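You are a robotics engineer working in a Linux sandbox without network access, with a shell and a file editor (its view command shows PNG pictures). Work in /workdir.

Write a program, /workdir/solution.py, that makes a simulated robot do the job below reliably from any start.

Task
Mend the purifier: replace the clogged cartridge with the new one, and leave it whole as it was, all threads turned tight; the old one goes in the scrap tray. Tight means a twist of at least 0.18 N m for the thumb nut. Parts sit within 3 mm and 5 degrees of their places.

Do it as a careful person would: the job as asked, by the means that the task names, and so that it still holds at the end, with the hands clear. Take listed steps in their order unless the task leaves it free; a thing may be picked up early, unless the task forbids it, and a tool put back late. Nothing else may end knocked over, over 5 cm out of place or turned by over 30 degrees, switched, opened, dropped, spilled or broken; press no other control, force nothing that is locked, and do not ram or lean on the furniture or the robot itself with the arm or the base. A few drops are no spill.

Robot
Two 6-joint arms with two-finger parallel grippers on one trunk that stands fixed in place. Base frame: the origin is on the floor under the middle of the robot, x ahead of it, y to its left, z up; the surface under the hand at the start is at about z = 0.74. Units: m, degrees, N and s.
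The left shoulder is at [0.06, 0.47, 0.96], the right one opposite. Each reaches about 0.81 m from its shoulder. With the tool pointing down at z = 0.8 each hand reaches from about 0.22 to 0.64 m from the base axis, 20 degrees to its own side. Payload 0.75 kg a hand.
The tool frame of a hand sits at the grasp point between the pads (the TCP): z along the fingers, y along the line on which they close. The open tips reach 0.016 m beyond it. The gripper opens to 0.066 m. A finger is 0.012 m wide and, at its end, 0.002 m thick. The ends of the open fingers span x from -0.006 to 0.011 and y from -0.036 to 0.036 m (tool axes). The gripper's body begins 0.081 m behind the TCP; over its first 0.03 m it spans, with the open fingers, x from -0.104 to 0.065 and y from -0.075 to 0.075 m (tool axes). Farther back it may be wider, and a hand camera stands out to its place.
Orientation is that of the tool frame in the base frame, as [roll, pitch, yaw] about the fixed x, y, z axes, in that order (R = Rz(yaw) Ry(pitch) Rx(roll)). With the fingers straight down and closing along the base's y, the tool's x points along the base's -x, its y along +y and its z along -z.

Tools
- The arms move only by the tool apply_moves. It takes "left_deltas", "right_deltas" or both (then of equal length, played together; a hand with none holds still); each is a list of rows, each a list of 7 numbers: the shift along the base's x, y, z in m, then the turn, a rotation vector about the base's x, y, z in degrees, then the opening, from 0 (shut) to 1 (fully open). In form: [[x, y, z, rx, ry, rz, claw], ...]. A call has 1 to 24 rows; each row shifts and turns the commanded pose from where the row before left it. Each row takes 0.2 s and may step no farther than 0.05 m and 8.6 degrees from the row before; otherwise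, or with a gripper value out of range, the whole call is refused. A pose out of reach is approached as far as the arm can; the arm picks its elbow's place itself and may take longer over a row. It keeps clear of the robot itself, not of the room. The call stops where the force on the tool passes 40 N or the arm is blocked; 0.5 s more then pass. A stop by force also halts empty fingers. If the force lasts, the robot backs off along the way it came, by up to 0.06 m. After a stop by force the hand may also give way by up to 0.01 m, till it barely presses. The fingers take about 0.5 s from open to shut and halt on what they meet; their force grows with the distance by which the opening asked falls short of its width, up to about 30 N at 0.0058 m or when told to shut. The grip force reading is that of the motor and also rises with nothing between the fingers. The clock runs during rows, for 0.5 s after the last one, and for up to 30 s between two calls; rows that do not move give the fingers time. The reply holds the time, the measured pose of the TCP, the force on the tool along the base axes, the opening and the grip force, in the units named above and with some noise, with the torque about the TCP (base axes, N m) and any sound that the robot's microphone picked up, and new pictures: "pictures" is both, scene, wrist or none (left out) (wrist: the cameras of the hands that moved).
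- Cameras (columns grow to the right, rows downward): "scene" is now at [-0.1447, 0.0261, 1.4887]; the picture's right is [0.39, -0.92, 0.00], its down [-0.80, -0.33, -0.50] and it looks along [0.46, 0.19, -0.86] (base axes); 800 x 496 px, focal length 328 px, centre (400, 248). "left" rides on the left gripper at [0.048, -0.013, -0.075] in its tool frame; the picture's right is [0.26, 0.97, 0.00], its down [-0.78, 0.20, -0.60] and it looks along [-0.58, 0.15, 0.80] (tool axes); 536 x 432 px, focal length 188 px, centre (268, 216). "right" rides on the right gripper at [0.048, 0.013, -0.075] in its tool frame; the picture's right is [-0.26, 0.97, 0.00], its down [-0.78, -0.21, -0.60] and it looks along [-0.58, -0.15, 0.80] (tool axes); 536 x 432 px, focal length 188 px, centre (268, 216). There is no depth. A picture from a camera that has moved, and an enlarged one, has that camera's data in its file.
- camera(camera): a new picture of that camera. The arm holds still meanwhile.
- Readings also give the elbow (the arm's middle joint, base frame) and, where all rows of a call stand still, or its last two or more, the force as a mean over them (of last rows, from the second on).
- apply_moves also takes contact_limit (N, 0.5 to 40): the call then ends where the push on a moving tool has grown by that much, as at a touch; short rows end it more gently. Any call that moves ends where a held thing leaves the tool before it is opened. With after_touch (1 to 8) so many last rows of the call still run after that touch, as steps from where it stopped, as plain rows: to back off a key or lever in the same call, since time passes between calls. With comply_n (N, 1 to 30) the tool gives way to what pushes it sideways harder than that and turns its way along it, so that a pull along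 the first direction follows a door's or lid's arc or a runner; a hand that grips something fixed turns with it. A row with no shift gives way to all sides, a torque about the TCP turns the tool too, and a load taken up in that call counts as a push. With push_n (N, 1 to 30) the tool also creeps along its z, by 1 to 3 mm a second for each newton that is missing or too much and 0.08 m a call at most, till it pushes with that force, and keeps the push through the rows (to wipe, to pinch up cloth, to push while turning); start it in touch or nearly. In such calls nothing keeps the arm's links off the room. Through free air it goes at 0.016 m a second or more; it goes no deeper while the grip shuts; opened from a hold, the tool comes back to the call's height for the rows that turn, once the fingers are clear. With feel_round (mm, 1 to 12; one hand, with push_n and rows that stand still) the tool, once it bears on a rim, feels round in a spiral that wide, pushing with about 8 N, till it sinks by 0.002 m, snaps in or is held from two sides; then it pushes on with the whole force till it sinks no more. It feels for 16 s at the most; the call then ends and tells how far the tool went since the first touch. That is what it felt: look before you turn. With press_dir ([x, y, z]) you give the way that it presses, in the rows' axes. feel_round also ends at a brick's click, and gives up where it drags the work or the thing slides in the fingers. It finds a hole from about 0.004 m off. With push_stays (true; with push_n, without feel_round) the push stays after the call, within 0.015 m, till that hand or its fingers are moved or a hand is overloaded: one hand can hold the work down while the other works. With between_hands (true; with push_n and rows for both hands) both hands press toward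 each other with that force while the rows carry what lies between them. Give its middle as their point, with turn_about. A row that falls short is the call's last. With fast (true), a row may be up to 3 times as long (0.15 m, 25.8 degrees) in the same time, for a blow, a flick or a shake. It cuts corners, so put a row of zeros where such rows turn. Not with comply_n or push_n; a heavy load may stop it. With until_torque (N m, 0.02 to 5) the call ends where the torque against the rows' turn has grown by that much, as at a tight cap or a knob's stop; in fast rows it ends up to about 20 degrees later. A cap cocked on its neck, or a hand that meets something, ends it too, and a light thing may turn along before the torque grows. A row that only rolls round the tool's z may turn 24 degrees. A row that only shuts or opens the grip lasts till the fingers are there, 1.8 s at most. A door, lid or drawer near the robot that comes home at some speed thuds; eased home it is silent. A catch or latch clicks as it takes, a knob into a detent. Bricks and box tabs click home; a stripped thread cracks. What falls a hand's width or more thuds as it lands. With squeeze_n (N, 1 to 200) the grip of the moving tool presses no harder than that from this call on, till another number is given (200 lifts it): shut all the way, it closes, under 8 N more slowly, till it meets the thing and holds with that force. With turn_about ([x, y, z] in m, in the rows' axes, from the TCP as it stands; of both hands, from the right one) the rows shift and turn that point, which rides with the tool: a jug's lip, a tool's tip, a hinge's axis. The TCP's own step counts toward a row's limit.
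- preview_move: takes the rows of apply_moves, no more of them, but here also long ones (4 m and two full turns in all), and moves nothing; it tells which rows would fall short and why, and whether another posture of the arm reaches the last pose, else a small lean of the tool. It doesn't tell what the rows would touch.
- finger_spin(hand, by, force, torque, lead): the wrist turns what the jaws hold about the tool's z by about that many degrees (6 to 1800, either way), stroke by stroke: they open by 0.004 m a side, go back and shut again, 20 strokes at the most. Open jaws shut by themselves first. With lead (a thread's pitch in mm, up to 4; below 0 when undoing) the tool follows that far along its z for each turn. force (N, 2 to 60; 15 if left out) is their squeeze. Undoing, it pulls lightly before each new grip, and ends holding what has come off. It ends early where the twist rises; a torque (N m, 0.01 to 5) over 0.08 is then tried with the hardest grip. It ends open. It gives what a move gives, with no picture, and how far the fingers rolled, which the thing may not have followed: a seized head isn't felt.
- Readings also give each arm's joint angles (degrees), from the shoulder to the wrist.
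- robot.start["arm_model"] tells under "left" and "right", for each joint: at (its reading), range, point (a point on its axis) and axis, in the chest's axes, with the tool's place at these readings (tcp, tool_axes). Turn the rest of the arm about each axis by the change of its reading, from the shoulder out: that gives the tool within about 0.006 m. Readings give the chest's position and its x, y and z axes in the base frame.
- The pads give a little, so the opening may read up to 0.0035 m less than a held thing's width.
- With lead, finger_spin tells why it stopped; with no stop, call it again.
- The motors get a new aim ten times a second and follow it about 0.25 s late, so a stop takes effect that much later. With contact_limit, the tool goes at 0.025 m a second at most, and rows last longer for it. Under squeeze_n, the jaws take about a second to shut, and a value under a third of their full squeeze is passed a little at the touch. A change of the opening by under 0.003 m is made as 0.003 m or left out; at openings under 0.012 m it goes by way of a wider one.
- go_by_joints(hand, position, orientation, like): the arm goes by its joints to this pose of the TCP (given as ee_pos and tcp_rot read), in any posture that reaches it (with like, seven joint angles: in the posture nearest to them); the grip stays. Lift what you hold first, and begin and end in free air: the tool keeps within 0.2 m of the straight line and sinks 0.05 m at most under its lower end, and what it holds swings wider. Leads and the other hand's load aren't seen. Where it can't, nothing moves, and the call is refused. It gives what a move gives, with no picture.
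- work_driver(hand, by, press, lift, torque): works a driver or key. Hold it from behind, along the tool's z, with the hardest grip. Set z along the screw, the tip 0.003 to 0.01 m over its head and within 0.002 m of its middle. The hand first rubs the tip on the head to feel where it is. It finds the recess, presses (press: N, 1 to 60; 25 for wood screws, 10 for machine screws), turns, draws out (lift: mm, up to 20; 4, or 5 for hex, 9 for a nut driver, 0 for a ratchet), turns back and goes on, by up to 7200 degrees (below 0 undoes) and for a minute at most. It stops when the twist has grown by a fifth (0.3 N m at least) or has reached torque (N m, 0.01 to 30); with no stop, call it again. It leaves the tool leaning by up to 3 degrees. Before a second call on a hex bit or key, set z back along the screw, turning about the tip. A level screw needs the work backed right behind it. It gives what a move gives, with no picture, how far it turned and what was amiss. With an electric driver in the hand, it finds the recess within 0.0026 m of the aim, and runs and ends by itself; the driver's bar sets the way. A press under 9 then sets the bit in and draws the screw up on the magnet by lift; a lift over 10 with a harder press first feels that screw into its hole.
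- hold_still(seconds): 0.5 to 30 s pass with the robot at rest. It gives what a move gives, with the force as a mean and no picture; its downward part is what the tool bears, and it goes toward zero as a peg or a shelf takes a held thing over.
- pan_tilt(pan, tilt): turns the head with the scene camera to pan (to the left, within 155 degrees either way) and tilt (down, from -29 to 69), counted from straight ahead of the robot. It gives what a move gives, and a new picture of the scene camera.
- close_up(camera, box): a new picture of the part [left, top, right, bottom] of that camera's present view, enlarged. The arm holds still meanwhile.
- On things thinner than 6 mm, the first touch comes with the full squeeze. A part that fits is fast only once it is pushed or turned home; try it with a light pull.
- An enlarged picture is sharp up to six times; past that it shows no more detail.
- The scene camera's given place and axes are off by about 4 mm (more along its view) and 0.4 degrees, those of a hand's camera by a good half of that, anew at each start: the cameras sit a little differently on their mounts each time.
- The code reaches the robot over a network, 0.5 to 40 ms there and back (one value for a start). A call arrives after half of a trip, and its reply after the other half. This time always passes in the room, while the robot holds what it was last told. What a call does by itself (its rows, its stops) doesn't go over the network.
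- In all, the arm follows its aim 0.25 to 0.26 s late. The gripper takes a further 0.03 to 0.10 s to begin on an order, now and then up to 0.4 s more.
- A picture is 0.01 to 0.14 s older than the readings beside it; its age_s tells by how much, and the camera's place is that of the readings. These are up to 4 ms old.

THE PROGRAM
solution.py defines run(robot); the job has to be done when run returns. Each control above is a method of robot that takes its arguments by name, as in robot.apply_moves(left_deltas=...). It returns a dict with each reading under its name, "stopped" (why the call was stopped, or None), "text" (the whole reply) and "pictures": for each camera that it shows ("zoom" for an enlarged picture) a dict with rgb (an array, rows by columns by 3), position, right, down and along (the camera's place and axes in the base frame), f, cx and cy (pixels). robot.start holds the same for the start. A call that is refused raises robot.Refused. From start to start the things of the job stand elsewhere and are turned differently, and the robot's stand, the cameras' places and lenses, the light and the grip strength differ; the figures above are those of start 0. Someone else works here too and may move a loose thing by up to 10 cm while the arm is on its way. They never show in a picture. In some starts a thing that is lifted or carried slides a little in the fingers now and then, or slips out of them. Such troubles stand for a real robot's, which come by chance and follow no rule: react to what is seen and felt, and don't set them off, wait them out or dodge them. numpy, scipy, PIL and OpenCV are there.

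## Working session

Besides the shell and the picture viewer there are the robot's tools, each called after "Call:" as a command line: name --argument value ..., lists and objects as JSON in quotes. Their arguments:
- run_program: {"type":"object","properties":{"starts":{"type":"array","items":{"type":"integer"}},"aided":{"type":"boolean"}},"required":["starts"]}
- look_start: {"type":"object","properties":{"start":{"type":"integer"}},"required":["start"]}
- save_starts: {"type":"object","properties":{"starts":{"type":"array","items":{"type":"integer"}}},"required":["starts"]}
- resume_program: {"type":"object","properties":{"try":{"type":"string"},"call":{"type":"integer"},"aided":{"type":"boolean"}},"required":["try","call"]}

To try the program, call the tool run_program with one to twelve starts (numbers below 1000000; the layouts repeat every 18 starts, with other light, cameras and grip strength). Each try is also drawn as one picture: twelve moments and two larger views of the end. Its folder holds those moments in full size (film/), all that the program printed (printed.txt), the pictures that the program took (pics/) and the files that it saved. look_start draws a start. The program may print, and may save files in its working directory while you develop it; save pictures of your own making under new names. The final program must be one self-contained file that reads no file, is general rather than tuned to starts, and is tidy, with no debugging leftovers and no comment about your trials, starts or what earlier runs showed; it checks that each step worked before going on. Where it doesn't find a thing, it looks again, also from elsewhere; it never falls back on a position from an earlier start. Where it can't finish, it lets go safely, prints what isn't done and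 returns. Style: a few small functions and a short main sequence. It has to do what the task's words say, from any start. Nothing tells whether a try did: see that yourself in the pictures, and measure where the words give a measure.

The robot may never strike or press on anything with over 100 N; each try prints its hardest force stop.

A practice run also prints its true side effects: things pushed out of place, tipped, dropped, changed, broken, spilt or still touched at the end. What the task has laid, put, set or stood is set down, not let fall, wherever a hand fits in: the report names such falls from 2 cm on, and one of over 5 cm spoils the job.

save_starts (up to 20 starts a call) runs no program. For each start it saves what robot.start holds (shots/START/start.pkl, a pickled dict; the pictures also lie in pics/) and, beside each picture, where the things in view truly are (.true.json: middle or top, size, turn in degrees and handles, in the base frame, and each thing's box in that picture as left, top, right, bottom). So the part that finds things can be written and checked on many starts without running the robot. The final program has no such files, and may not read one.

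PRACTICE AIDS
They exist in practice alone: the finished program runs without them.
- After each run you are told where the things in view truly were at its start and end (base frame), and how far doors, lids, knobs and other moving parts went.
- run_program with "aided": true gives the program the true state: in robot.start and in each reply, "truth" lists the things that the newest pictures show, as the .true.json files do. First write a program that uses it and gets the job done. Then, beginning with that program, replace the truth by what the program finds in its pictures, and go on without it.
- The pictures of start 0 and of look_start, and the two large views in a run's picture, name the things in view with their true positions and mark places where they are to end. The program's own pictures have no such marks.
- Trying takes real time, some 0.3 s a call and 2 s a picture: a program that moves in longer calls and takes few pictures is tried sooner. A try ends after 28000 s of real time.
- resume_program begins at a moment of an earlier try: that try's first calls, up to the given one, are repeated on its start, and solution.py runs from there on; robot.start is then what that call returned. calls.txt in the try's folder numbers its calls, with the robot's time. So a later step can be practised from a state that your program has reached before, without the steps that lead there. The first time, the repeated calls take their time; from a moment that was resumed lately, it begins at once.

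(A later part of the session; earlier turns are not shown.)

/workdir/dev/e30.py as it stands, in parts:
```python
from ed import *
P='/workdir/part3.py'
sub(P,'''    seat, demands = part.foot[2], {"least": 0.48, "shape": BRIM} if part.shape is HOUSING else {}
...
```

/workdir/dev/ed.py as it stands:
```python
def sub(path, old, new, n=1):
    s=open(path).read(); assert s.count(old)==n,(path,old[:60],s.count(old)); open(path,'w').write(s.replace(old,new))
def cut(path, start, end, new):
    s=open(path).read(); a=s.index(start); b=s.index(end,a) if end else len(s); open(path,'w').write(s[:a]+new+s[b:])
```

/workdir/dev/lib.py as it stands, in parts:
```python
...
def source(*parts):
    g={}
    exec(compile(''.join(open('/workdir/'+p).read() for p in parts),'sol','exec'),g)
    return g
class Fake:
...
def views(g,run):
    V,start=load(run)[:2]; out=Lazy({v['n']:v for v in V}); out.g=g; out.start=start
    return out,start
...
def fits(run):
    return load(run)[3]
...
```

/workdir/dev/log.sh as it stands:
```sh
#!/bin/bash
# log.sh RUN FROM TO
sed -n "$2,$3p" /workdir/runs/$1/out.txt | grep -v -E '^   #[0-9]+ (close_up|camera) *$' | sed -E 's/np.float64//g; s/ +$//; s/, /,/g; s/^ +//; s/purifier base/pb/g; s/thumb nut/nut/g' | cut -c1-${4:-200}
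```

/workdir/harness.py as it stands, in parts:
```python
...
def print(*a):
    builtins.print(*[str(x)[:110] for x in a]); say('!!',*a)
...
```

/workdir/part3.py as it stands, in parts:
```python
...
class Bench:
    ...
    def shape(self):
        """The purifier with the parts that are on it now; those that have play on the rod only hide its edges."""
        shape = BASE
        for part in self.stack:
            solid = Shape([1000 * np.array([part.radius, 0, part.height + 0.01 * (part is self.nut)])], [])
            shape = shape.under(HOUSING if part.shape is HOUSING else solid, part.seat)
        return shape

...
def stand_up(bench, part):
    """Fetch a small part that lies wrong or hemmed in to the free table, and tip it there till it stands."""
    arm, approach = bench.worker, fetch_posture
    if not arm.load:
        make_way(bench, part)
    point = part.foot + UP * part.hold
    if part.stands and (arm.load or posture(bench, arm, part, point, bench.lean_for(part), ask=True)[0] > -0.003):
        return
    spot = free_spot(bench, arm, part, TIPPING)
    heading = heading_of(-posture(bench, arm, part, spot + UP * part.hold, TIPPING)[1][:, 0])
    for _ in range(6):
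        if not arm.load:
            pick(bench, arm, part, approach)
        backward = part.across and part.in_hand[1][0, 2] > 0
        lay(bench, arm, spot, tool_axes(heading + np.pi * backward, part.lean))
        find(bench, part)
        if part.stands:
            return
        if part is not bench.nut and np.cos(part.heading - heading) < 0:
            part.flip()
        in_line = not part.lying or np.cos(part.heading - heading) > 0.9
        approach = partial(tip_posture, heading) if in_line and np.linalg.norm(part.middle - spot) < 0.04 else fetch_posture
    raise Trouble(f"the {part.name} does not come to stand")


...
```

```bash
cd /workdir/dev && cat > e32.py <<'EOF'
from ed import *
P='/workdir/part3.py'
sub(P,'''        in_line = not part.lying or np.cos(part.heading - heading) > 0.9
        approach = partial(tip_posture, heading) if in_line and np.linalg.norm(part.middle - spot) < 0.04 else fetch_posture
''','''        in_line = not part.lying or np.cos(part.heading - heading) > 0.9
        in_place = np.linalg.norm(part.middle - spot) < 0.04
        approach = partial(tip_posture, heading) if in_line and in_place else fetch_posture
''')
EOF
python e32.py; cd ..; cat part1.py part2.py part3.py > solution.py && python dev/undefined.py && cd dev && cat > t7.py <<'EOF'
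from lib import *
g=source('part1.py','part2.py','part3.py')
H=g['HOUSING']
class B: pass
for run in ('027_start200','028_start152','028_start200','029_start30','029_start29','027_start205'):
    V,start=views(g,run); seen=set()
    for f in fits(run):
        if np.shape(f['shape'][1])==(4,2) and f['args']==(0.01,0.016,0.15): p,R=f['p']-f['R'][:,2]*0.094-0.012*V[f['n']].tool[:,2],f['R']
        elif len(f['shape'][1])==5 and np.allclose(f['shape'][1],H.rims) and f['args'][:2]==(0.006,0.004): p,R=f['p'],f['R']
        else: continue
        if f['n'] in seen: continue
        seen.add(f['n']); w=V[f['n']]
        b=g['Bench'](Fake(start)); b.body.foot=np.zeros(3); b.housing.foot,b.housing.axes=p,R
        try: g['see_lid'](b,w.arm,w); r='together'
        except g['Trouble'] as t: r='alone'
        T={t['name']:t for t in w.truth}
        print(run,f['n'],r,round(T['housing lid']['centre'][2]-T['clear housing']['centre'][2],3))
EOF
python t7.py
```

```text
unused set() lines 1538 long []
027_start200 255 alone 0.05
028_start152 217 together 0.052
028_start152 254 together 0.052
028_start152 291 together 0.052
028_start152 328 together 0.052
028_start152 366 together 0.052
028_start152 401 together 0.052
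028_start152 437 alone 0.083
028_start200 227 together 0.052
028_start200 264 together 0.052
028_start200 302 alone 0.063
029_start30 199 together 0.052
029_start30 227 together 0.052
029_start29 207 together 0.052
029_start29 236 together 0.052
027_start205 222 together 0.052
027_start205 567 together 0.052
```

Call:
run_program --starts '[300,301,302,303,304,305,306,307,308,309,310,311]'

```text
start 300: the program ran to its end; ended at 926 s after 726 calls; force stops 0; side effects: none; picture: runs/031_start300/film.png
truly, at the start (base frame, m): purifier base middle [0.363, 0.015, 0.811], turned -75.0 degrees; carbon block middle [0.361, 0.022, 0.849], turned -75.0 degrees; clear housing middle [0.361, 0.022, 0.812], turned -75.0 degrees; housing lid middle [0.361, 0.022, 0.864], turned -75.0 degrees; new cartridge middle [0.394, 0.259, 0.78], turned -158.0 degrees; thumb nut middle [0.361, 0.022, 0.879], turned -75.0 degrees; clogged cartridge middle [0.361, 0.022, 0.8], turned -75.0 degrees; filter scrap top [0.344, -0.234, 0.744], turned -124.0 degrees; scrap tray middle [0.344, -0.234, 0.755], turned -124.0 degrees; parts board middle [0.412, 0.3, 0.752], turned -95.0 degrees; leaflet middle [0.619, -0.182, 0.873], turned -81.0 degrees
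truly, at the end (base frame, m): purifier base middle [0.363, 0.015, 0.811], turned -75.0 degrees; centring ring middle [0.361, 0.022, 0.834], turned -76.0 degrees; carbon block middle [0.36, 0.022, 0.849], turned -84.0 degrees; clear housing middle [0.36, 0.022, 0.812], turned -76.0 degrees; housing lid middle [0.36, 0.022, 0.864], turned -77.0 degrees; new cartridge middle [0.361, 0.021, 0.8], turned -138.0 degrees; thumb nut middle [0.361, 0.022, 0.879], turned -74.0 degrees; clogged cartridge middle [0.342, -0.236, 0.774], turned -165.0 degrees; filter scrap top [0.344, -0.234, 0.744], turned -124.0 degrees; scrap tray middle [0.344, -0.234, 0.755], turned -124.0 degrees; parts board middle [0.412, 0.3, 0.752], turned -95.0 degrees; leaflet middle [0.619, -0.182, 0.873], turned -81.0 degrees

start 301: the program ran to its end; ended at 884 s after 681 calls; force stops 0; side effects: none; picture: runs/031_start301/film.png
truly, at the start (base frame, m): purifier base middle [0.316, 0.005, 0.811], turned -58.0 degrees; centring ring middle [0.312, 0.012, 0.766], turned -58.0 degrees; centring ring middle [0.312, 0.012, 0.834], turned -58.0 degrees; carbon block middle [0.312, 0.012, 0.849], turned -58.0 degrees; clear housing middle [0.312, 0.012, 0.812], turned -58.0 degrees; housing lid middle [0.312, 0.012, 0.864], turned -58.0 degrees; new cartridge middle [0.393, 0.24, 0.78], turned 104.0 degrees; thumb nut middle [0.312, 0.012, 0.879], turned -58.0 degrees; clogged cartridge middle [0.312, 0.012, 0.8], turned -58.0 degrees; filter scrap top [0.409, -0.315, 0.744], turned -84.0 degrees; leaflet middle [0.587, -0.181, 0.873], turned -91.0 degrees; scrap tray middle [0.409, -0.315, 0.755], turned -84.0 degrees; parts board middle [0.421, 0.228, 0.752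], turned -97.0 degrees
truly, at the end (base frame, m): purifier base middle [0.316, 0.005, 0.811], turned -58.0 degrees; centring ring middle [0.312, 0.011, 0.766], turned -59.0 degrees; centring ring middle [0.312, 0.011, 0.834], turned -57.0 degrees; carbon block middle [0.312, 0.011, 0.849], turned -57.0 degrees; clear housing middle [0.311, 0.012, 0.812], turned -58.0 degrees; housing lid middle [0.311, 0.012, 0.864], turned -60.0 degrees; new cartridge middle [0.311, 0.011, 0.8], turned 151.0 degrees; thumb nut middle [0.312, 0.011, 0.879], turned -47.0 degrees; clogged cartridge middle [0.405, -0.311, 0.774], turned -171.0 degrees; filter scrap top [0.409, -0.315, 0.744], turned -84.0 degrees; scrap tray middle [0.409, -0.315, 0.755], turned -84.0 degrees; parts board middle [0.421, 0.228, 0.752], turned -97.0 degrees; leaflet middle [0.587, -0.181, 0.873], turned -91.0 degrees

start 302: the program ran to its end; ended at 850 s after 657 calls; force stops 0; side effects: none; picture: runs/031_start302/film.png
truly, at the start (base frame, m): purifier base middle [0.354, 0.072, 0.811], turned -55.0 degrees; centring ring middle [0.35, 0.078, 0.766], turned -55.0 degrees; centring ring middle [0.35, 0.078, 0.834], turned -55.0 degrees; carbon block middle [0.35, 0.078, 0.849], turned -55.0 degrees; clear housing middle [0.35, 0.078, 0.812], turned -55.0 degrees; housing lid middle [0.35, 0.078, 0.864], turned -55.0 degrees; new cartridge middle [0.502, 0.281, 0.78], turned -128.0 degrees; thumb nut middle [0.35, 0.078, 0.879], turned -55.0 degrees; clogged cartridge middle [0.35, 0.078, 0.8], turned -55.0 degrees; filter scrap top [0.499, -0.31, 0.744], turned -105.0 degrees; scrap tray middle [0.499, -0.31, 0.755], turned -105.0 degrees; parts board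 middle [0.484, 0.256, 0.752], turned -109.0 degrees; leaflet middle [0.728, -0.16, 0.873], turned -89.0 degrees
truly, at the end (base frame, m): purifier base middle [0.354, 0.072, 0.811], turned -55.0 degrees; centring ring middle [0.35, 0.078, 0.766], turned -55.0 degrees; centring ring middle [0.35, 0.078, 0.834], turned -55.0 degrees; carbon block middle [0.35, 0.077, 0.849], turned -55.0 degrees; clear housing middle [0.35, 0.078, 0.812], turned -55.0 degrees; housing lid middle [0.35, 0.078, 0.864], turned -55.0 degrees; new cartridge middle [0.351, 0.077, 0.8], turned -98.0 degrees; thumb nut middle [0.35, 0.078, 0.879], turned -45.0 degrees; clogged cartridge middle [0.501, -0.311, 0.774], turned 176.0 degrees; filter scrap top [0.499, -0.309, 0.744], turned -105.0 degrees; parts board middle [0.484, 0.256, 0.752], turned -109.0 degrees; scrap tray middle [0.499, -0.309, 0.755], turned -105.0 degrees

start 303: the program ran to its end; ended at 1016 s after 791 calls; force stops 0; side effects: none; picture: runs/031_start303/film.png
truly, at the start (base frame, m): purifier base middle [0.383, 0.022, 0.811], turned -97.0 degrees; centring ring middle [0.384, 0.029, 0.766], turned -97.0 degrees; centring ring middle [0.384, 0.029, 0.834], turned -97.0 degrees; carbon block middle [0.384, 0.029, 0.849], turned -97.0 degrees; clear housing middle [0.384, 0.029, 0.812], turned -97.0 degrees; housing lid middle [0.384, 0.029, 0.864], turned -97.0 degrees; new cartridge middle [0.442, 0.331, 0.759], turned -166.0 degrees; thumb nut middle [0.384, 0.029, 0.879], turned -97.0 degrees; clogged cartridge middle [0.384, 0.029, 0.8], turned -97.0 degrees; filter scrap top [0.438, -0.281, 0.744], turned -98.0 degrees; parts board middle [0.5, 0.218, 0.752], turned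 -98.0 degrees; scrap tray middle [0.438, -0.281, 0.755], turned -98.0 degrees
truly, at the end (base frame, m): purifier base middle [0.383, 0.022, 0.811], turned -97.0 degrees; centring ring middle [0.383, 0.029, 0.766], turned -97.0 degrees; centring ring middle [0.384, 0.029, 0.834], turned -96.0 degrees; carbon block middle [0.384, 0.029, 0.849], turned -96.0 degrees; clear housing middle [0.383, 0.029, 0.812], turned -97.0 degrees; housing lid middle [0.383, 0.029, 0.864], turned -96.0 degrees; new cartridge middle [0.384, 0.028, 0.8], turned 98.0 degrees; thumb nut middle [0.384, 0.029, 0.879], turned -87.0 degrees; clogged cartridge middle [0.44, -0.279, 0.774], turned 175.0 degrees; filter scrap top [0.438, -0.281, 0.744], turned -98.0 degrees; scrap tray middle [0.438, -0.281, 0.755], turned -98.0 degrees; parts board middle [0.5, 0.218, 0.752], turned -98.0 degrees

start 304: the program ran to its end; ended at 1004 s after 750 calls; force stops 0; side effects: none; picture: runs/031_start304/film.png
truly, at the start (base frame, m): purifier base middle [0.355, 0.131, 0.811], turned -43.0 degrees; centring ring middle [0.349, 0.136, 0.766], turned -43.0 degrees; centring ring middle [0.349, 0.136, 0.834], turned -43.0 degrees; carbon block middle [0.349, 0.136, 0.849], turned -43.0 degrees; clear housing middle [0.349, 0.136, 0.812], turned -43.0 degrees; housing lid middle [0.349, 0.136, 0.864], turned -43.0 degrees; new cartridge middle [0.393, 0.423, 0.76], turned 4.0 degrees; thumb nut middle [0.349, 0.136, 0.879], turned -43.0 degrees; clogged cartridge middle [0.349, 0.136, 0.8], turned -43.0 degrees; filter scrap top [0.347, -0.173, 0.744], turned -62.0 degrees; parts board middle [0.417, 0.318, 0.752], turned -90.0 degrees; scrap tray middle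 [0.347, -0.173, 0.755], turned -62.0 degrees; leaflet middle [0.622, -0.151, 0.873], turned -89.0 degrees
truly, at the end (base frame, m): purifier base middle [0.355, 0.131, 0.811], turned -43.0 degrees; centring ring middle [0.35, 0.136, 0.766], turned -43.0 degrees; centring ring middle [0.35, 0.136, 0.834], turned -44.0 degrees; carbon block middle [0.35, 0.136, 0.849], turned -42.0 degrees; clear housing middle [0.35, 0.136, 0.812], turned -45.0 degrees; housing lid middle [0.35, 0.136, 0.864], turned -45.0 degrees; new cartridge middle [0.35, 0.136, 0.8], turned -48.0 degrees; thumb nut middle [0.35, 0.136, 0.879], turned -36.0 degrees; clogged cartridge middle [0.347, -0.173, 0.774], turned -154.0 degrees; filter scrap top [0.348, -0.172, 0.744], turned -62.0 degrees; parts board middle [0.417, 0.318, 0.752], turned -90.0 degrees; scrap tray middle [0.348, -0.172, 0.755], turned -62.0 degrees

start 305: the program ran to its end; ended at 869 s after 679 calls; force stops 0; side effects: none; picture: runs/031_start305/film.png
truly, at the start (base frame, m): purifier base middle [0.361, 0.06, 0.811], turned -76.0 degrees; centring ring middle [0.359, 0.067, 0.766], turned -76.0 degrees; centring ring middle [0.359, 0.067, 0.834], turned -76.0 degrees; carbon block middle [0.359, 0.067, 0.849], turned -76.0 degrees; clear housing middle [0.359, 0.067, 0.812], turned -76.0 degrees; housing lid middle [0.359, 0.067, 0.864], turned -76.0 degrees; new cartridge middle [0.401, 0.265, 0.78], turned 110.0 degrees; thumb nut middle [0.359, 0.067, 0.879], turned -76.0 degrees; clogged cartridge middle [0.359, 0.067, 0.8], turned -76.0 degrees; filter scrap top [0.397, -0.268, 0.744], turned -112.0 degrees; parts board middle [0.408, 0.3, 0.752], turned -90.0 degrees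; leaflet middle [0.608, -0.134, 0.873], turned -90.0 degrees; scrap tray middle [0.397, -0.268, 0.755], turned -112.0 degrees
truly, at the end (base frame, m): purifier base middle [0.361, 0.059, 0.811], turned -77.0 degrees; centring ring middle [0.359, 0.067, 0.766], turned -77.0 degrees; centring ring middle [0.359, 0.067, 0.834], turned -79.0 degrees; carbon block middle [0.359, 0.068, 0.849], turned -79.0 degrees; clear housing middle [0.36, 0.067, 0.812], turned -79.0 degrees; housing lid middle [0.36, 0.067, 0.864], turned -79.0 degrees; new cartridge middle [0.359, 0.067, 0.8], turned 131.0 degrees; thumb nut middle [0.359, 0.067, 0.879], turned -73.0 degrees; clogged cartridge middle [0.397, -0.275, 0.774], turned -172.0 degrees; filter scrap top [0.397, -0.268, 0.744], turned -112.0 degrees; parts board middle [0.408, 0.3, 0.752], turned -90.0 degrees; scrap tray middle [0.397, -0.268, 0.755], turned -112.0 degrees

start 306: the program ran to its end; ended at 863 s after 676 calls; force stops 0; side effects: none; picture: runs/031_start306/film.png
truly, at the start (base frame, m): purifier base middle [0.506, 0.182, 0.811], turned -75.0 degrees; carbon block middle [0.504, 0.189, 0.849], turned -75.0 degrees; clear housing middle [0.504, 0.189, 0.812], turned -75.0 degrees; housing lid middle [0.504, 0.189, 0.864], turned -75.0 degrees; new cartridge middle [0.442, 0.328, 0.78], turned 44.0 degrees; thumb nut middle [0.504, 0.189, 0.879], turned -75.0 degrees; clogged cartridge middle [0.504, 0.189, 0.8], turned -75.0 degrees; filter scrap top [0.411, -0.176, 0.744], turned -96.0 degrees; scrap tray middle [0.411, -0.176, 0.755], turned -96.0 degrees; parts board middle [0.41, 0.336, 0.752], turned -91.0 degrees; leaflet middle [0.608, -0.157, 0.873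], turned -90.0 degrees
truly, at the end (base frame, m): purifier base middle [0.507, 0.181, 0.811], turned -75.0 degrees; carbon block middle [0.505, 0.188, 0.849], turned -76.0 degrees; clear housing middle [0.504, 0.188, 0.812], turned -74.0 degrees; housing lid middle [0.504, 0.189, 0.864], turned -75.0 degrees; new cartridge middle [0.505, 0.188, 0.8], turned 47.0 degrees; thumb nut middle [0.505, 0.189, 0.879], turned -78.0 degrees; clogged cartridge middle [0.414, -0.185, 0.774], turned -175.0 degrees; filter scrap top [0.411, -0.176, 0.744], turned -96.0 degrees; parts board middle [0.41, 0.336, 0.752], turned -91.0 degrees; scrap tray middle [0.411, -0.176, 0.755], turned -96.0 degrees

start 307: the program ran to its end; ended at 986 s after 740 calls; force stops 0; side effects: none; picture: runs/031_start307/film.png
truly, at the start (base frame, m): purifier base middle [0.352, 0.033, 0.811], turned -126.0 degrees; carbon block middle [0.356, 0.039, 0.849], turned -126.0 degrees; clear housing middle [0.356, 0.039, 0.812], turned -126.0 degrees; housing lid middle [0.356, 0.039, 0.864], turned -126.0 degrees; new cartridge middle [0.416, 0.297, 0.759], turned 4.0 degrees; thumb nut middle [0.356, 0.039, 0.879], turned -126.0 degrees; clogged cartridge middle [0.356, 0.039, 0.8], turned -126.0 degrees; filter scrap top [0.379, -0.326, 0.744], turned -71.0 degrees; parts board middle [0.407, 0.195, 0.752], turned -91.0 degrees; scrap tray middle [0.379, -0.326, 0.755], turned -71.0 degrees; leaflet middle [0.623, -0.235, 0.873], turned -94.0 degrees
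truly, at the end (base frame, m): purifier base middle [0.352, 0.033, 0.811], turned -126.0 degrees; centring ring middle [0.357, 0.039, 0.766], turned -126.0 degrees; centring ring middle [0.357, 0.038, 0.834], turned -127.0 degrees; carbon block middle [0.357, 0.038, 0.849], turned -125.0 degrees; clear housing middle [0.357, 0.039, 0.812], turned -126.0 degrees; housing lid middle [0.357, 0.039, 0.864], turned -126.0 degrees; new cartridge middle [0.357, 0.038, 0.8], turned -12.0 degrees; thumb nut middle [0.357, 0.039, 0.879], turned -96.0 degrees; clogged cartridge middle [0.384, -0.331, 0.774], turned -176.0 degrees; filter scrap top [0.379, -0.326, 0.744], turned -71.0 degrees; scrap tray middle [0.379, -0.326, 0.755], turned -71.0 degrees; parts board middle [0.407, 0.195, 0.752], turned -91.0 degrees; leaflet middle [0.623, -0.235, 0.873], turned -94.0 degrees

start 308: the program ran to its end; ended at 913 s after 697 calls; force stops 0; side effects: none; picture: runs/031_start308/film.png
truly, at the start (base frame, m): purifier base middle [0.378, -0.032, 0.811], turned -63.0 degrees; centring ring middle [0.375, -0.025, 0.834], turned -63.0 degrees; carbon block middle [0.375, -0.025, 0.849], turned -63.0 degrees; clear housing middle [0.375, -0.025, 0.812], turned -63.0 degrees; housing lid middle [0.375, -0.025, 0.864], turned -63.0 degrees; new cartridge middle [0.476, 0.297, 0.78], turned 63.0 degrees; thumb nut middle [0.375, -0.025, 0.879], turned -63.0 degrees; clogged cartridge middle [0.375, -0.025, 0.8], turned -63.0 degrees; filter scrap top [0.415, -0.267, 0.744], turned -92.0 degrees; scrap tray middle [0.415, -0.267, 0.755], turned -92.0 degrees; leaflet middle [0.661, -0.204, 0.873], turned -83.0 degrees; parts board middle [0.501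, 0.253, 0.752], turned -122.0 degrees
truly, at the end (base frame, m): purifier base middle [0.378, -0.032, 0.811], turned -63.0 degrees; centring ring middle [0.375, -0.024, 0.834], turned -65.0 degrees; carbon block middle [0.375, -0.024, 0.849], turned -63.0 degrees; clear housing middle [0.375, -0.024, 0.812], turned -64.0 degrees; housing lid middle [0.375, -0.024, 0.864], turned -65.0 degrees; new cartridge middle [0.374, -0.024, 0.8], turned 16.0 degrees; thumb nut middle [0.374, -0.025, 0.879], turned -52.0 degrees; clogged cartridge middle [0.413, -0.268, 0.774], turned -44.0 degrees; filter scrap top [0.415, -0.267, 0.744], turned -92.0 degrees; scrap tray middle [0.415, -0.267, 0.755], turned -92.0 degrees; parts board middle [0.501, 0.253, 0.752], turned -122.0 degrees

start 309: the program ran to its end; ended at 864 s after 663 calls; force stops 0; side effects: none; picture: runs/031_start309/film.png
truly, at the start (base frame, m): purifier base middle [0.336, 0.029, 0.811], turned -55.0 degrees; centring ring middle [0.331, 0.035, 0.834], turned -55.0 degrees; carbon block middle [0.331, 0.035, 0.849], turned -55.0 degrees; clear housing middle [0.331, 0.035, 0.812], turned -55.0 degrees; housing lid middle [0.331, 0.035, 0.864], turned -55.0 degrees; new cartridge middle [0.32, 0.219, 0.78], turned 138.0 degrees; thumb nut middle [0.331, 0.035, 0.879], turned -55.0 degrees; clogged cartridge middle [0.331, 0.035, 0.8], turned -55.0 degrees; filter scrap top [0.347, -0.356, 0.744], turned -66.0 degrees; parts board middle [0.36, 0.2, 0.752], turned -73.0 degrees; leaflet middle [0.573, -0.287, 0.873], turned -97.0 degrees; scrap tray middle [0.347, -0.356, 0.755], turned -66.0 degrees
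truly, at the end (base frame, m): purifier base middle [0.335, 0.028, 0.811], turned -55.0 degrees; centring ring middle [0.331, 0.035, 0.766], turned -56.0 degrees; centring ring middle [0.332, 0.035, 0.834], turned -55.0 degrees; carbon block middle [0.332, 0.035, 0.849], turned -55.0 degrees; clear housing middle [0.332, 0.035, 0.812], turned -55.0 degrees; housing lid middle [0.332, 0.034, 0.864], turned -55.0 degrees; new cartridge middle [0.332, 0.034, 0.8], turned -101.0 degrees; thumb nut middle [0.331, 0.035, 0.879], turned -46.0 degrees; clogged cartridge middle [0.348, -0.357, 0.774], turned -176.0 degrees; scrap tray middle [0.347, -0.356, 0.755], turned -66.0 degrees; parts board middle [0.36, 0.2, 0.752], turned -73.0 degrees; leaflet middle [0.573, -0.287, 0.873], turned -97.0 degrees

start 310: the program ran to its end; ended at 1024 s after 786 calls; force stops 0; side effects: none; picture: runs/031_start310/film.png
truly, at the start (base frame, m): purifier base middle [0.479, 0.078, 0.811], turned -138.0 degrees; centring ring middle [0.485, 0.083, 0.766], turned -138.0 degrees; centring ring middle [0.485, 0.083, 0.834], turned -138.0 degrees; carbon block middle [0.485, 0.083, 0.849], turned -138.0 degrees; clear housing middle [0.485, 0.083, 0.812], turned -138.0 degrees; housing lid middle [0.485, 0.083, 0.864], turned -138.0 degrees; new cartridge middle [0.512, 0.219, 0.759], turned 82.0 degrees; thumb nut middle [0.485, 0.083, 0.879], turned -138.0 degrees; clogged cartridge middle [0.485, 0.083, 0.8], turned -138.0 degrees; filter scrap top [0.375, -0.314, 0.744], turned -70.0 degrees; parts board middle [0.408, 0.25, 0.752], turned -90.0 degrees; scrap tray middle [0.375, -0.314, 0.755], turned -70.0 degrees; leaflet middle [0.625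, -0.253, 0.873], turned -82.0 degrees
truly, at the end (base frame, m): purifier base middle [0.478, 0.087, 0.811], turned -130.0 degrees; centring ring middle [0.483, 0.093, 0.766], turned -130.0 degrees; centring ring middle [0.483, 0.093, 0.834], turned -130.0 degrees; carbon block middle [0.483, 0.093, 0.849], turned -130.0 degrees; clear housing middle [0.484, 0.093, 0.812], turned -131.0 degrees; housing lid middle [0.483, 0.093, 0.864], turned -166.0 degrees; new cartridge middle [0.483, 0.093, 0.8], turned -101.0 degrees; thumb nut middle [0.483, 0.093, 0.879], turned 146.0 degrees; clogged cartridge middle [0.38, -0.318, 0.774], turned -171.0 degrees; filter scrap top [0.375, -0.314, 0.744], turned -70.0 degrees; scrap tray middle [0.375, -0.314, 0.755], turned -70.0 degrees; parts board middle [0.408, 0.25, 0.752], turned -90.0 degrees; leaflet middle [0.625, -0.253, 0.873], turned -82.0 degrees

start 311: the program ran to its end; ended at 892 s after 704 calls; force stops 0; side effects: none; picture: runs/031_start311/film.png
truly, at the start (base frame, m): purifier base middle [0.358, 0.121, 0.811], turned -131.0 degrees; centring ring middle [0.363, 0.127, 0.766], turned -131.0 degrees; centring ring middle [0.363, 0.127, 0.834], turned -131.0 degrees; carbon block middle [0.363, 0.127, 0.849], turned -131.0 degrees; clear housing middle [0.363, 0.127, 0.812], turned -131.0 degrees; housing lid middle [0.363, 0.127, 0.864], turned -131.0 degrees; new cartridge middle [0.459, 0.324, 0.78], turned 142.0 degrees; thumb nut middle [0.363, 0.127, 0.879], turned -131.0 degrees; clogged cartridge middle [0.363, 0.127, 0.8], turned -131.0 degrees; filter scrap top [0.375, -0.232, 0.744], turned -96.0 degrees; scrap tray middle [0.375, -0.232, 0.755],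 turned -96.0 degrees; leaflet middle [0.591, -0.189, 0.873], turned -86.0 degrees; parts board middle [0.408, 0.291, 0.752], turned -103.0 degrees
truly, at the end (base frame, m): purifier base middle [0.358, 0.121, 0.811], turned -131.0 degrees; centring ring middle [0.363, 0.127, 0.766], turned -131.0 degrees; centring ring middle [0.363, 0.127, 0.834], turned -137.0 degrees; carbon block middle [0.364, 0.127, 0.849], turned -141.0 degrees; clear housing middle [0.364, 0.126, 0.812], turned -132.0 degrees; housing lid middle [0.364, 0.127, 0.864], turned -132.0 degrees; new cartridge middle [0.363, 0.126, 0.8], turned 102.0 degrees; thumb nut middle [0.363, 0.127, 0.879], turned -125.0 degrees; clogged cartridge middle [0.373, -0.234, 0.774], turned -165.0 degrees; filter scrap top [0.375, -0.232, 0.744], turned -96.0 degrees; parts board middle [0.408, 0.291, 0.752], turned -103.0 degrees; scrap tray middle [0.375, -0.232, 0.755], turned -96.0 degrees; leaflet middle [0.591, -0.189, 0.873], turned -86.0 degrees
```

```bash
cd /workdir; for r in 029_start28 029_start21; do echo == $r; grep -n "^> unscrew\|^> start_nut\|^> tighten\|^< grip_nut\|^< comes_away\|^< over_rod" runs/$r/out.txt | sed -E 's/np.float64//g; s/purifier base/pb/g; s/\(.new cartridge[^)]*\), //' | cut -c1-170; n=$(grep -n "^< grip_nut" runs/$r/out.txt | tail -1 | cut -d: -f1); dev/log.sh $r $n $((n+12)) 230; done
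```

```text
== 029_start28
139:> unscrew 
159:< grip_nut ([0.6, -0.1, -0.5], -0.5, [('pb', [0.474, 0.122, 0.811], -113.0, 0), ('thumb nut', [0.477, 0.129, 0.879], -113.0, 0)])
173:< grip_nut ([0.2, -0.1, -0.7], 0.1, [('pb', [0.474, 0.122, 0.811], -113.0, 0), ('thumb nut', [0.477, 0.129, 0.881], -160.0, 0)])
188:< grip_nut ([-0.3, 0.5, -0.6], 0.3, [('pb', [0.474, 0.122, 0.811], -113.0, 0), ('thumb nut', [0.477, 0.129, 0.882], 158.0, 0)])
203:< grip_nut ([0.8, -0.0, -0.9], 0.7, [('pb', [0.474, 0.122, 0.811], -113.0, 0), ('thumb nut', [0.477, 0.129, 0.883], 113.0, 0)])
218:< grip_nut ([1.3, -0.2, 0.6], 2.3, [('pb', [0.474, 0.122, 0.811], -113.0, 0), ('thumb nut', [0.477, 0.129, 0.884], 70.0, 0)])
233:< grip_nut ([0.9, 0.5, -1.5], 3.9, [('pb', [0.474, 0.122, 0.811], -113.0, 0), ('thumb nut', [0.477, 0.129, 0.885], 24.0, 0)])
249:< grip_nut ([0.9, -0.2, 1.3], 5.0, [('pb', [0.474, 0.122, 0.811], -113.0, 0), ('thumb nut', [0.477, 0.129, 0.886], -19.0, 0)])
256:< comes_away True
423:< over_rod ([1.1, 0.4, 53.7], [('pb', [0.474, 0.122, 0.811], -113.0, 0), ('thumb nut', [0.258, 0.301, 0.747], 137.0, 0)])
485:< over_rod ([0.3, 0.2, 149.4], [('pb', [0.474, 0.122, 0.811], -113.0, 0), ('thumb nut', [0.258, 0.301, 0.747], 137.0, 0)])
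536:> start_nut  thumb nut
550:< over_rod ([-0.1, 0.5, 143.1], [('pb', [0.474, 0.122, 0.811], -113.0, 0), ('thumb nut', [0.477, 0.128, 0.892], -34.0, 0)])
562:< comes_away False
565:> tighten 
577:< grip_nut ([1.1, -0.8, 0.9], 6.9, [('pb', [0.474, 0.122, 0.811], -113.0, 0), ('thumb nut', [0.477, 0.128, 0.886], 12.0, 0)])
590:< grip_nut ([0.6, -0.1, -0.6], 5.8, [('pb', [0.474, 0.122, 0.811], -113.0, 0), ('thumb nut', [0.477, 0.128, 0.885], 57.0, 0)])
605:< grip_nut ([0.1, 0.7, -0.5], 4.8, [('pb', [0.474, 0.122, 0.811], -113.0, 0), ('thumb nut', [0.477, 0.128, 0.884], 102.0, 0)])
618:< grip_nut ([0.5, -0.5, -0.3], 3.9, [('pb', [0.474, 0.122, 0.811], -114.0, 0), ('thumb nut', [0.477, 0.128, 0.883], 147.0, 0)])
631:< grip_nut ([0.5, -0.4, -1.0], 3.0, [('pb', [0.474, 0.122, 0.811], -114.0, 0), ('thumb nut', [0.477, 0.128, 0.882], -168.0, 0)])
648:< grip_nut ([0.5, 0.0, -0.2], 1.5, [('pb', [0.474, 0.121, 0.811], -114.0, 0), ('thumb nut', [0.477, 0.128, 0.881], -124.0, 0)])
667:< grip_nut ([-0.0, 1.2, -1.0], 0.0, [('pb', [0.474, 0.121, 0.811], -114.0, 0), ('thumb nut', [0.477, 0.128, 0.88], -79.0, 0)])
< grip_nut ([-0.0,1.2,-1.0],0.0,[('pb',[0.474,0.121,0.811],-114.0,0),('nut',[0.477,0.128,0.88],-79.0,0)])
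#454 t=639.0 l p=[478.7,131.1,154.5] F=[3.4,-1.7,8.7] Mz=0.08 j4=59.9 j7=86.5 w=0.0262 {'until_torque': 0.2}
#455 t=646.4 l p=[479.2,128.7,154.2] F=[3.4,-1.7,3.4] Mz=-0.06 j4=59.8 j7=23.5 w=0.0262 {'until_torque': 0.2} stopped in row 23 (left hand): the torque grew by the amount asked; the commanded pose is now the measured one
#456 t=647.1 l p=[479.2,128.7,154.2] F=[1.9,-1.9,2.3] Mz=0.12 j4=59.9 j7=23.5 w=0.0262
#457 t=647.9 l p=[479.2,128.7,154.2] F=[1.7,-2.1,2.9] Mz=0.28 j4=59.9 j7=23.2 w=0.0262
#458 t=648.6 l p=[479.1,128.7,154.2] F=[0.1,-0.8,0.4] Mz=0.34 j4=59.9 j7=21.6 w=0.0262
#459 t=649.6 l p=[479.2,128.6,154.2] F=[2.6,-1.8,3.7] Mz=-0.07 j4=59.9 j7=21.5 w=0.0262
#460 t=650.5 l p=[479.1,128.7,153.3] F=[3.5,-3.1,0.4] Mz=-0.05 j4=60.1 j7=21.8 w=0.0432 {'squeeze_n': 200}
> back_off  left
#461 t=652.7 l p=[479.8,128.3,198.9] F=[1.3,-1.0,-2.9] Mz=-0.03 j4=52.4 j7=22.4 w=0.0432
#462 t=653.4 l p=[480.3,127.9,199.0] F=[2.7,-1.6,1.0] Mz=0.0 j4=52.4 j7=22.4 w=0.0432 {'position': [0.48095994227173944,0.12626099187733625,0.9484627799898446],'like': [38.9,40.3,0.0,52.4,0.9,86.6,22.4],'orientation': [-178.325892
#463 t=656.6 l p=[278.9,340.5,324.2] F=[2.2,-2.1,1.7] Mz=0.0 j4=110.2 j7=32.1 w=0.0432
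> back_off  right
== 029_start21
125:> unscrew 
145:< grip_nut ([0.3, 0.1, -0.7], 0.1, [('pb', [0.336, 0.028, 0.811], -55.0, 0), ('thumb nut', [0.331, 0.035, 0.879], -55.0, 0)])
161:< grip_nut ([-0.1, 0.3, -0.1], 0.9, [('pb', [0.336, 0.028, 0.811], -55.0, 0), ('thumb nut', [0.331, 0.035, 0.881], -99.0, 0)])
176:< grip_nut ([0.1, 0.1, -0.8], 2.0, [('pb', [0.336, 0.028, 0.811], -55.0, 0), ('thumb nut', [0.331, 0.035, 0.882], -144.0, 0)])
189:< grip_nut ([0.4, 0.1, -0.6], 3.3, [('pb', [0.336, 0.028, 0.811], -55.0, 0), ('thumb nut', [0.331, 0.035, 0.883], 172.0, 0)])
204:< grip_nut ([1.8, -0.9, -0.4], 4.5, [('pb', [0.336, 0.028, 0.811], -55.0, 0), ('thumb nut', [0.331, 0.035, 0.884], 127.0, 0)])
209:< comes_away False
223:< grip_nut ([1.3, -0.9, 1.5], 5.8, [('pb', [0.335, 0.028, 0.811], -55.0, 0), ('thumb nut', [0.331, 0.035, 0.885], 82.0, 0)])
228:< comes_away False
240:< grip_nut ([0.3, 0.2, 0.4], 6.8, [('pb', [0.335, 0.028, 0.811], -55.0, 0), ('thumb nut', [0.331, 0.035, 0.886], 37.0, 0)])
249:< comes_away True
414:< over_rod ([-0.4, 0.5, 53.4], [('pb', [0.335, 0.028, 0.811], -55.0, 0), ('thumb nut', [0.476, 0.187, 0.747], -140.0, 0)])
478:< over_rod ([0.3, -0.4, 150.4], [('pb', [0.335, 0.028, 0.811], -55.0, 0), ('thumb nut', [0.476, 0.187, 0.747], -140.0, 0)])
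522:> start_nut  thumb nut
536:< over_rod ([-1.1, 0.9, 145.0], [('pb', [0.336, 0.028, 0.811], -55.0, 0), ('thumb nut', [0.331, 0.035, 0.892], -6.0, 1)])
549:< comes_away False
552:> tighten 
564:< grip_nut ([0.5, -0.8, 0.8], 6.9, [('pb', [0.335, 0.028, 0.811], -55.0, 0), ('thumb nut', [0.331, 0.035, 0.886], 38.0, 0)])
579:< grip_nut ([0.6, -1.0, 1.1], 5.6, [('pb', [0.335, 0.028, 0.811], -55.0, 0), ('thumb nut', [0.331, 0.035, 0.885], 83.0, 0)])
591:< grip_nut ([0.4, -0.9, -0.1], 4.6, [('pb', [0.335, 0.028, 0.811], -55.0, 0), ('thumb nut', [0.331, 0.035, 0.884], 128.0, 0)])
607:< grip_nut ([0.0, 0.4, -0.8], 3.0, [('pb', [0.335, 0.028, 0.811], -55.0, 0), ('thumb nut', [0.331, 0.035, 0.883], 172.0, 0)])
626:< grip_nut ([0.4, -0.3, -0.2], 1.7, [('pb', [0.335, 0.028, 0.811], -55.0, 0), ('thumb nut', [0.331, 0.035, 0.881], -141.0, 0)])
645:< grip_nut ([0.6, 0.2, 0.1], 0.3, [('pb', [0.335, 0.028, 0.811], -55.0, 0), ('thumb nut', [0.331, 0.035, 0.88], -96.0, 0)])
< grip_nut ([0.6,0.2,0.1],0.3,[('pb',[0.335,0.028,0.811],-55.0,0),('nut',[0.331,0.035,0.88],-96.0,0)])
#446 t=593.5 l p=[338.8,34.5,154.7] F=[0.4,-1.1,7.2] Mz=0.05 j4=69.1 j7=87.2 w=0.0263 {'until_torque': 0.2}
#447 t=598.8 l p=[338.6,32.7,154.4] F=[2.0,-3.9,7.4] Mz=0.04 j4=69.1 j7=16.0 w=0.0263 {'until_torque': 0.2}
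#448 t=604.1 l p=[336.2,32.0,153.8] F=[0.1,0.3,8.0] Mz=0.06 j4=69.2 j7=-55.1 w=0.0263 {'until_torque': 0.2}
#449 t=610.3 l p=[335.7,33.6,153.4] F=[-1.5,2.0,8.5] Mz=0.2 j4=69.5 j7=-125.7 w=0.0263 {'until_torque': 0.2}
#450 t=614.4 l p=[336.1,34.1,153.1] F=[-1.8,1.9,6.2] Mz=0.41 j4=69.5 j7=-154.6 w=0.0263 {'until_torque': 0.2}
#451 t=615.3 l p=[336.1,34.1,153.1] F=[-2.0,2.3,1.9] Mz=-0.02 j4=69.5 j7=-154.6 w=0.0263
#452 t=616.2 l p=[336.2,34.2,153.0] F=[-0.6,2.6,-0.1] Mz=-0.02 j4=69.5 j7=-154.2 w=0.0436 {'squeeze_n': 200}
> back_off  left
#453 t=618.3 l p=[336.4,33.8,202.3] F=[0.9,-0.4,-2.2] Mz=-0.01 j4=63.2 j7=-153.6 w=0.0436
#454 t=619.0 l p=[336.9,34.0,202.6] F=[-0.2,0.6,-0.5] Mz=0.03 j4=63.2 j7=-153.6 w=0.0436 {'position': [0.33445141223805797,0.02994159307631847,0.9502029699890522],'like': [59.5,34.0,0.0,63.2,-3.9,82.4,-153.6],'orientation': [-177.
#455 t=624.4 l p=[295.3,248.9,289.3] F=[2.8,-2.7,1.1] Mz=-0.03 j4=104.4 j7=-18.6 w=0.0436
#456 t=627.5 l p=[279.8,340.0,324.3] F=[2.9,-1.8,0.6] Mz=-0.03 j4=110.3 j7=31.2 w=0.0436
```

View /workdir/runs/031_start310/film.png

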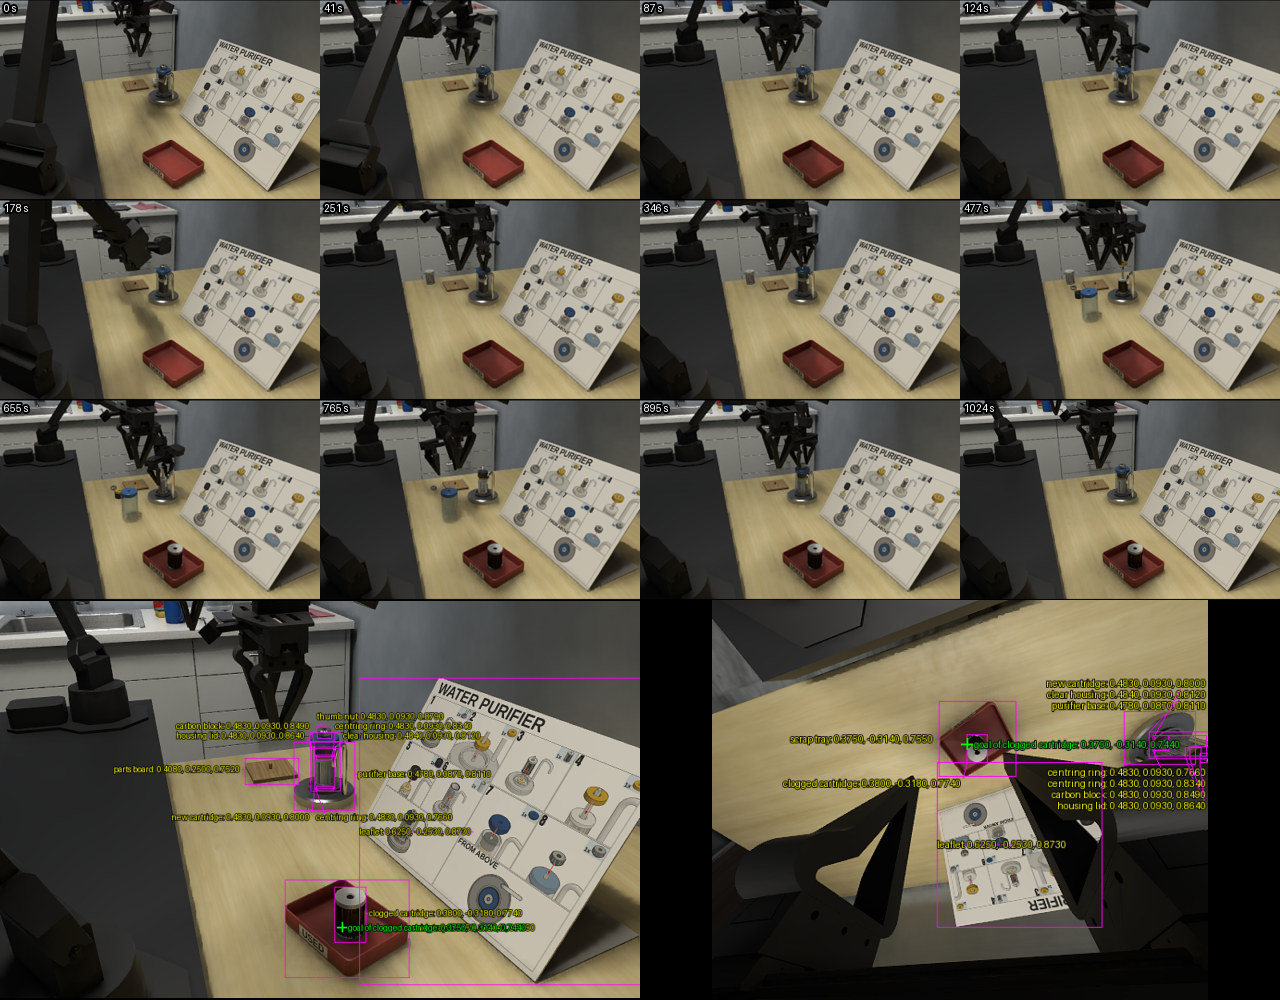

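```bash
cd /workdir && wc -l solution.py && cat part1.py part2.py part3.py | diff - solution.py && echo same && python dev/undefined.py; ls runs | tail -15; grep -n -i -E "truth|open\(|imwrite|\.save|pickle|start [0-9]|trial|earlier run" solution.py
```

```text
1538 solution.py
same
unused set() lines 1538 long []
030_start31
030_start32
030_start35
031_start300
031_start301
031_start302
031_start303
031_start304
031_start305
031_start306
031_start307
031_start308
031_start309
031_start310
031_start311
```

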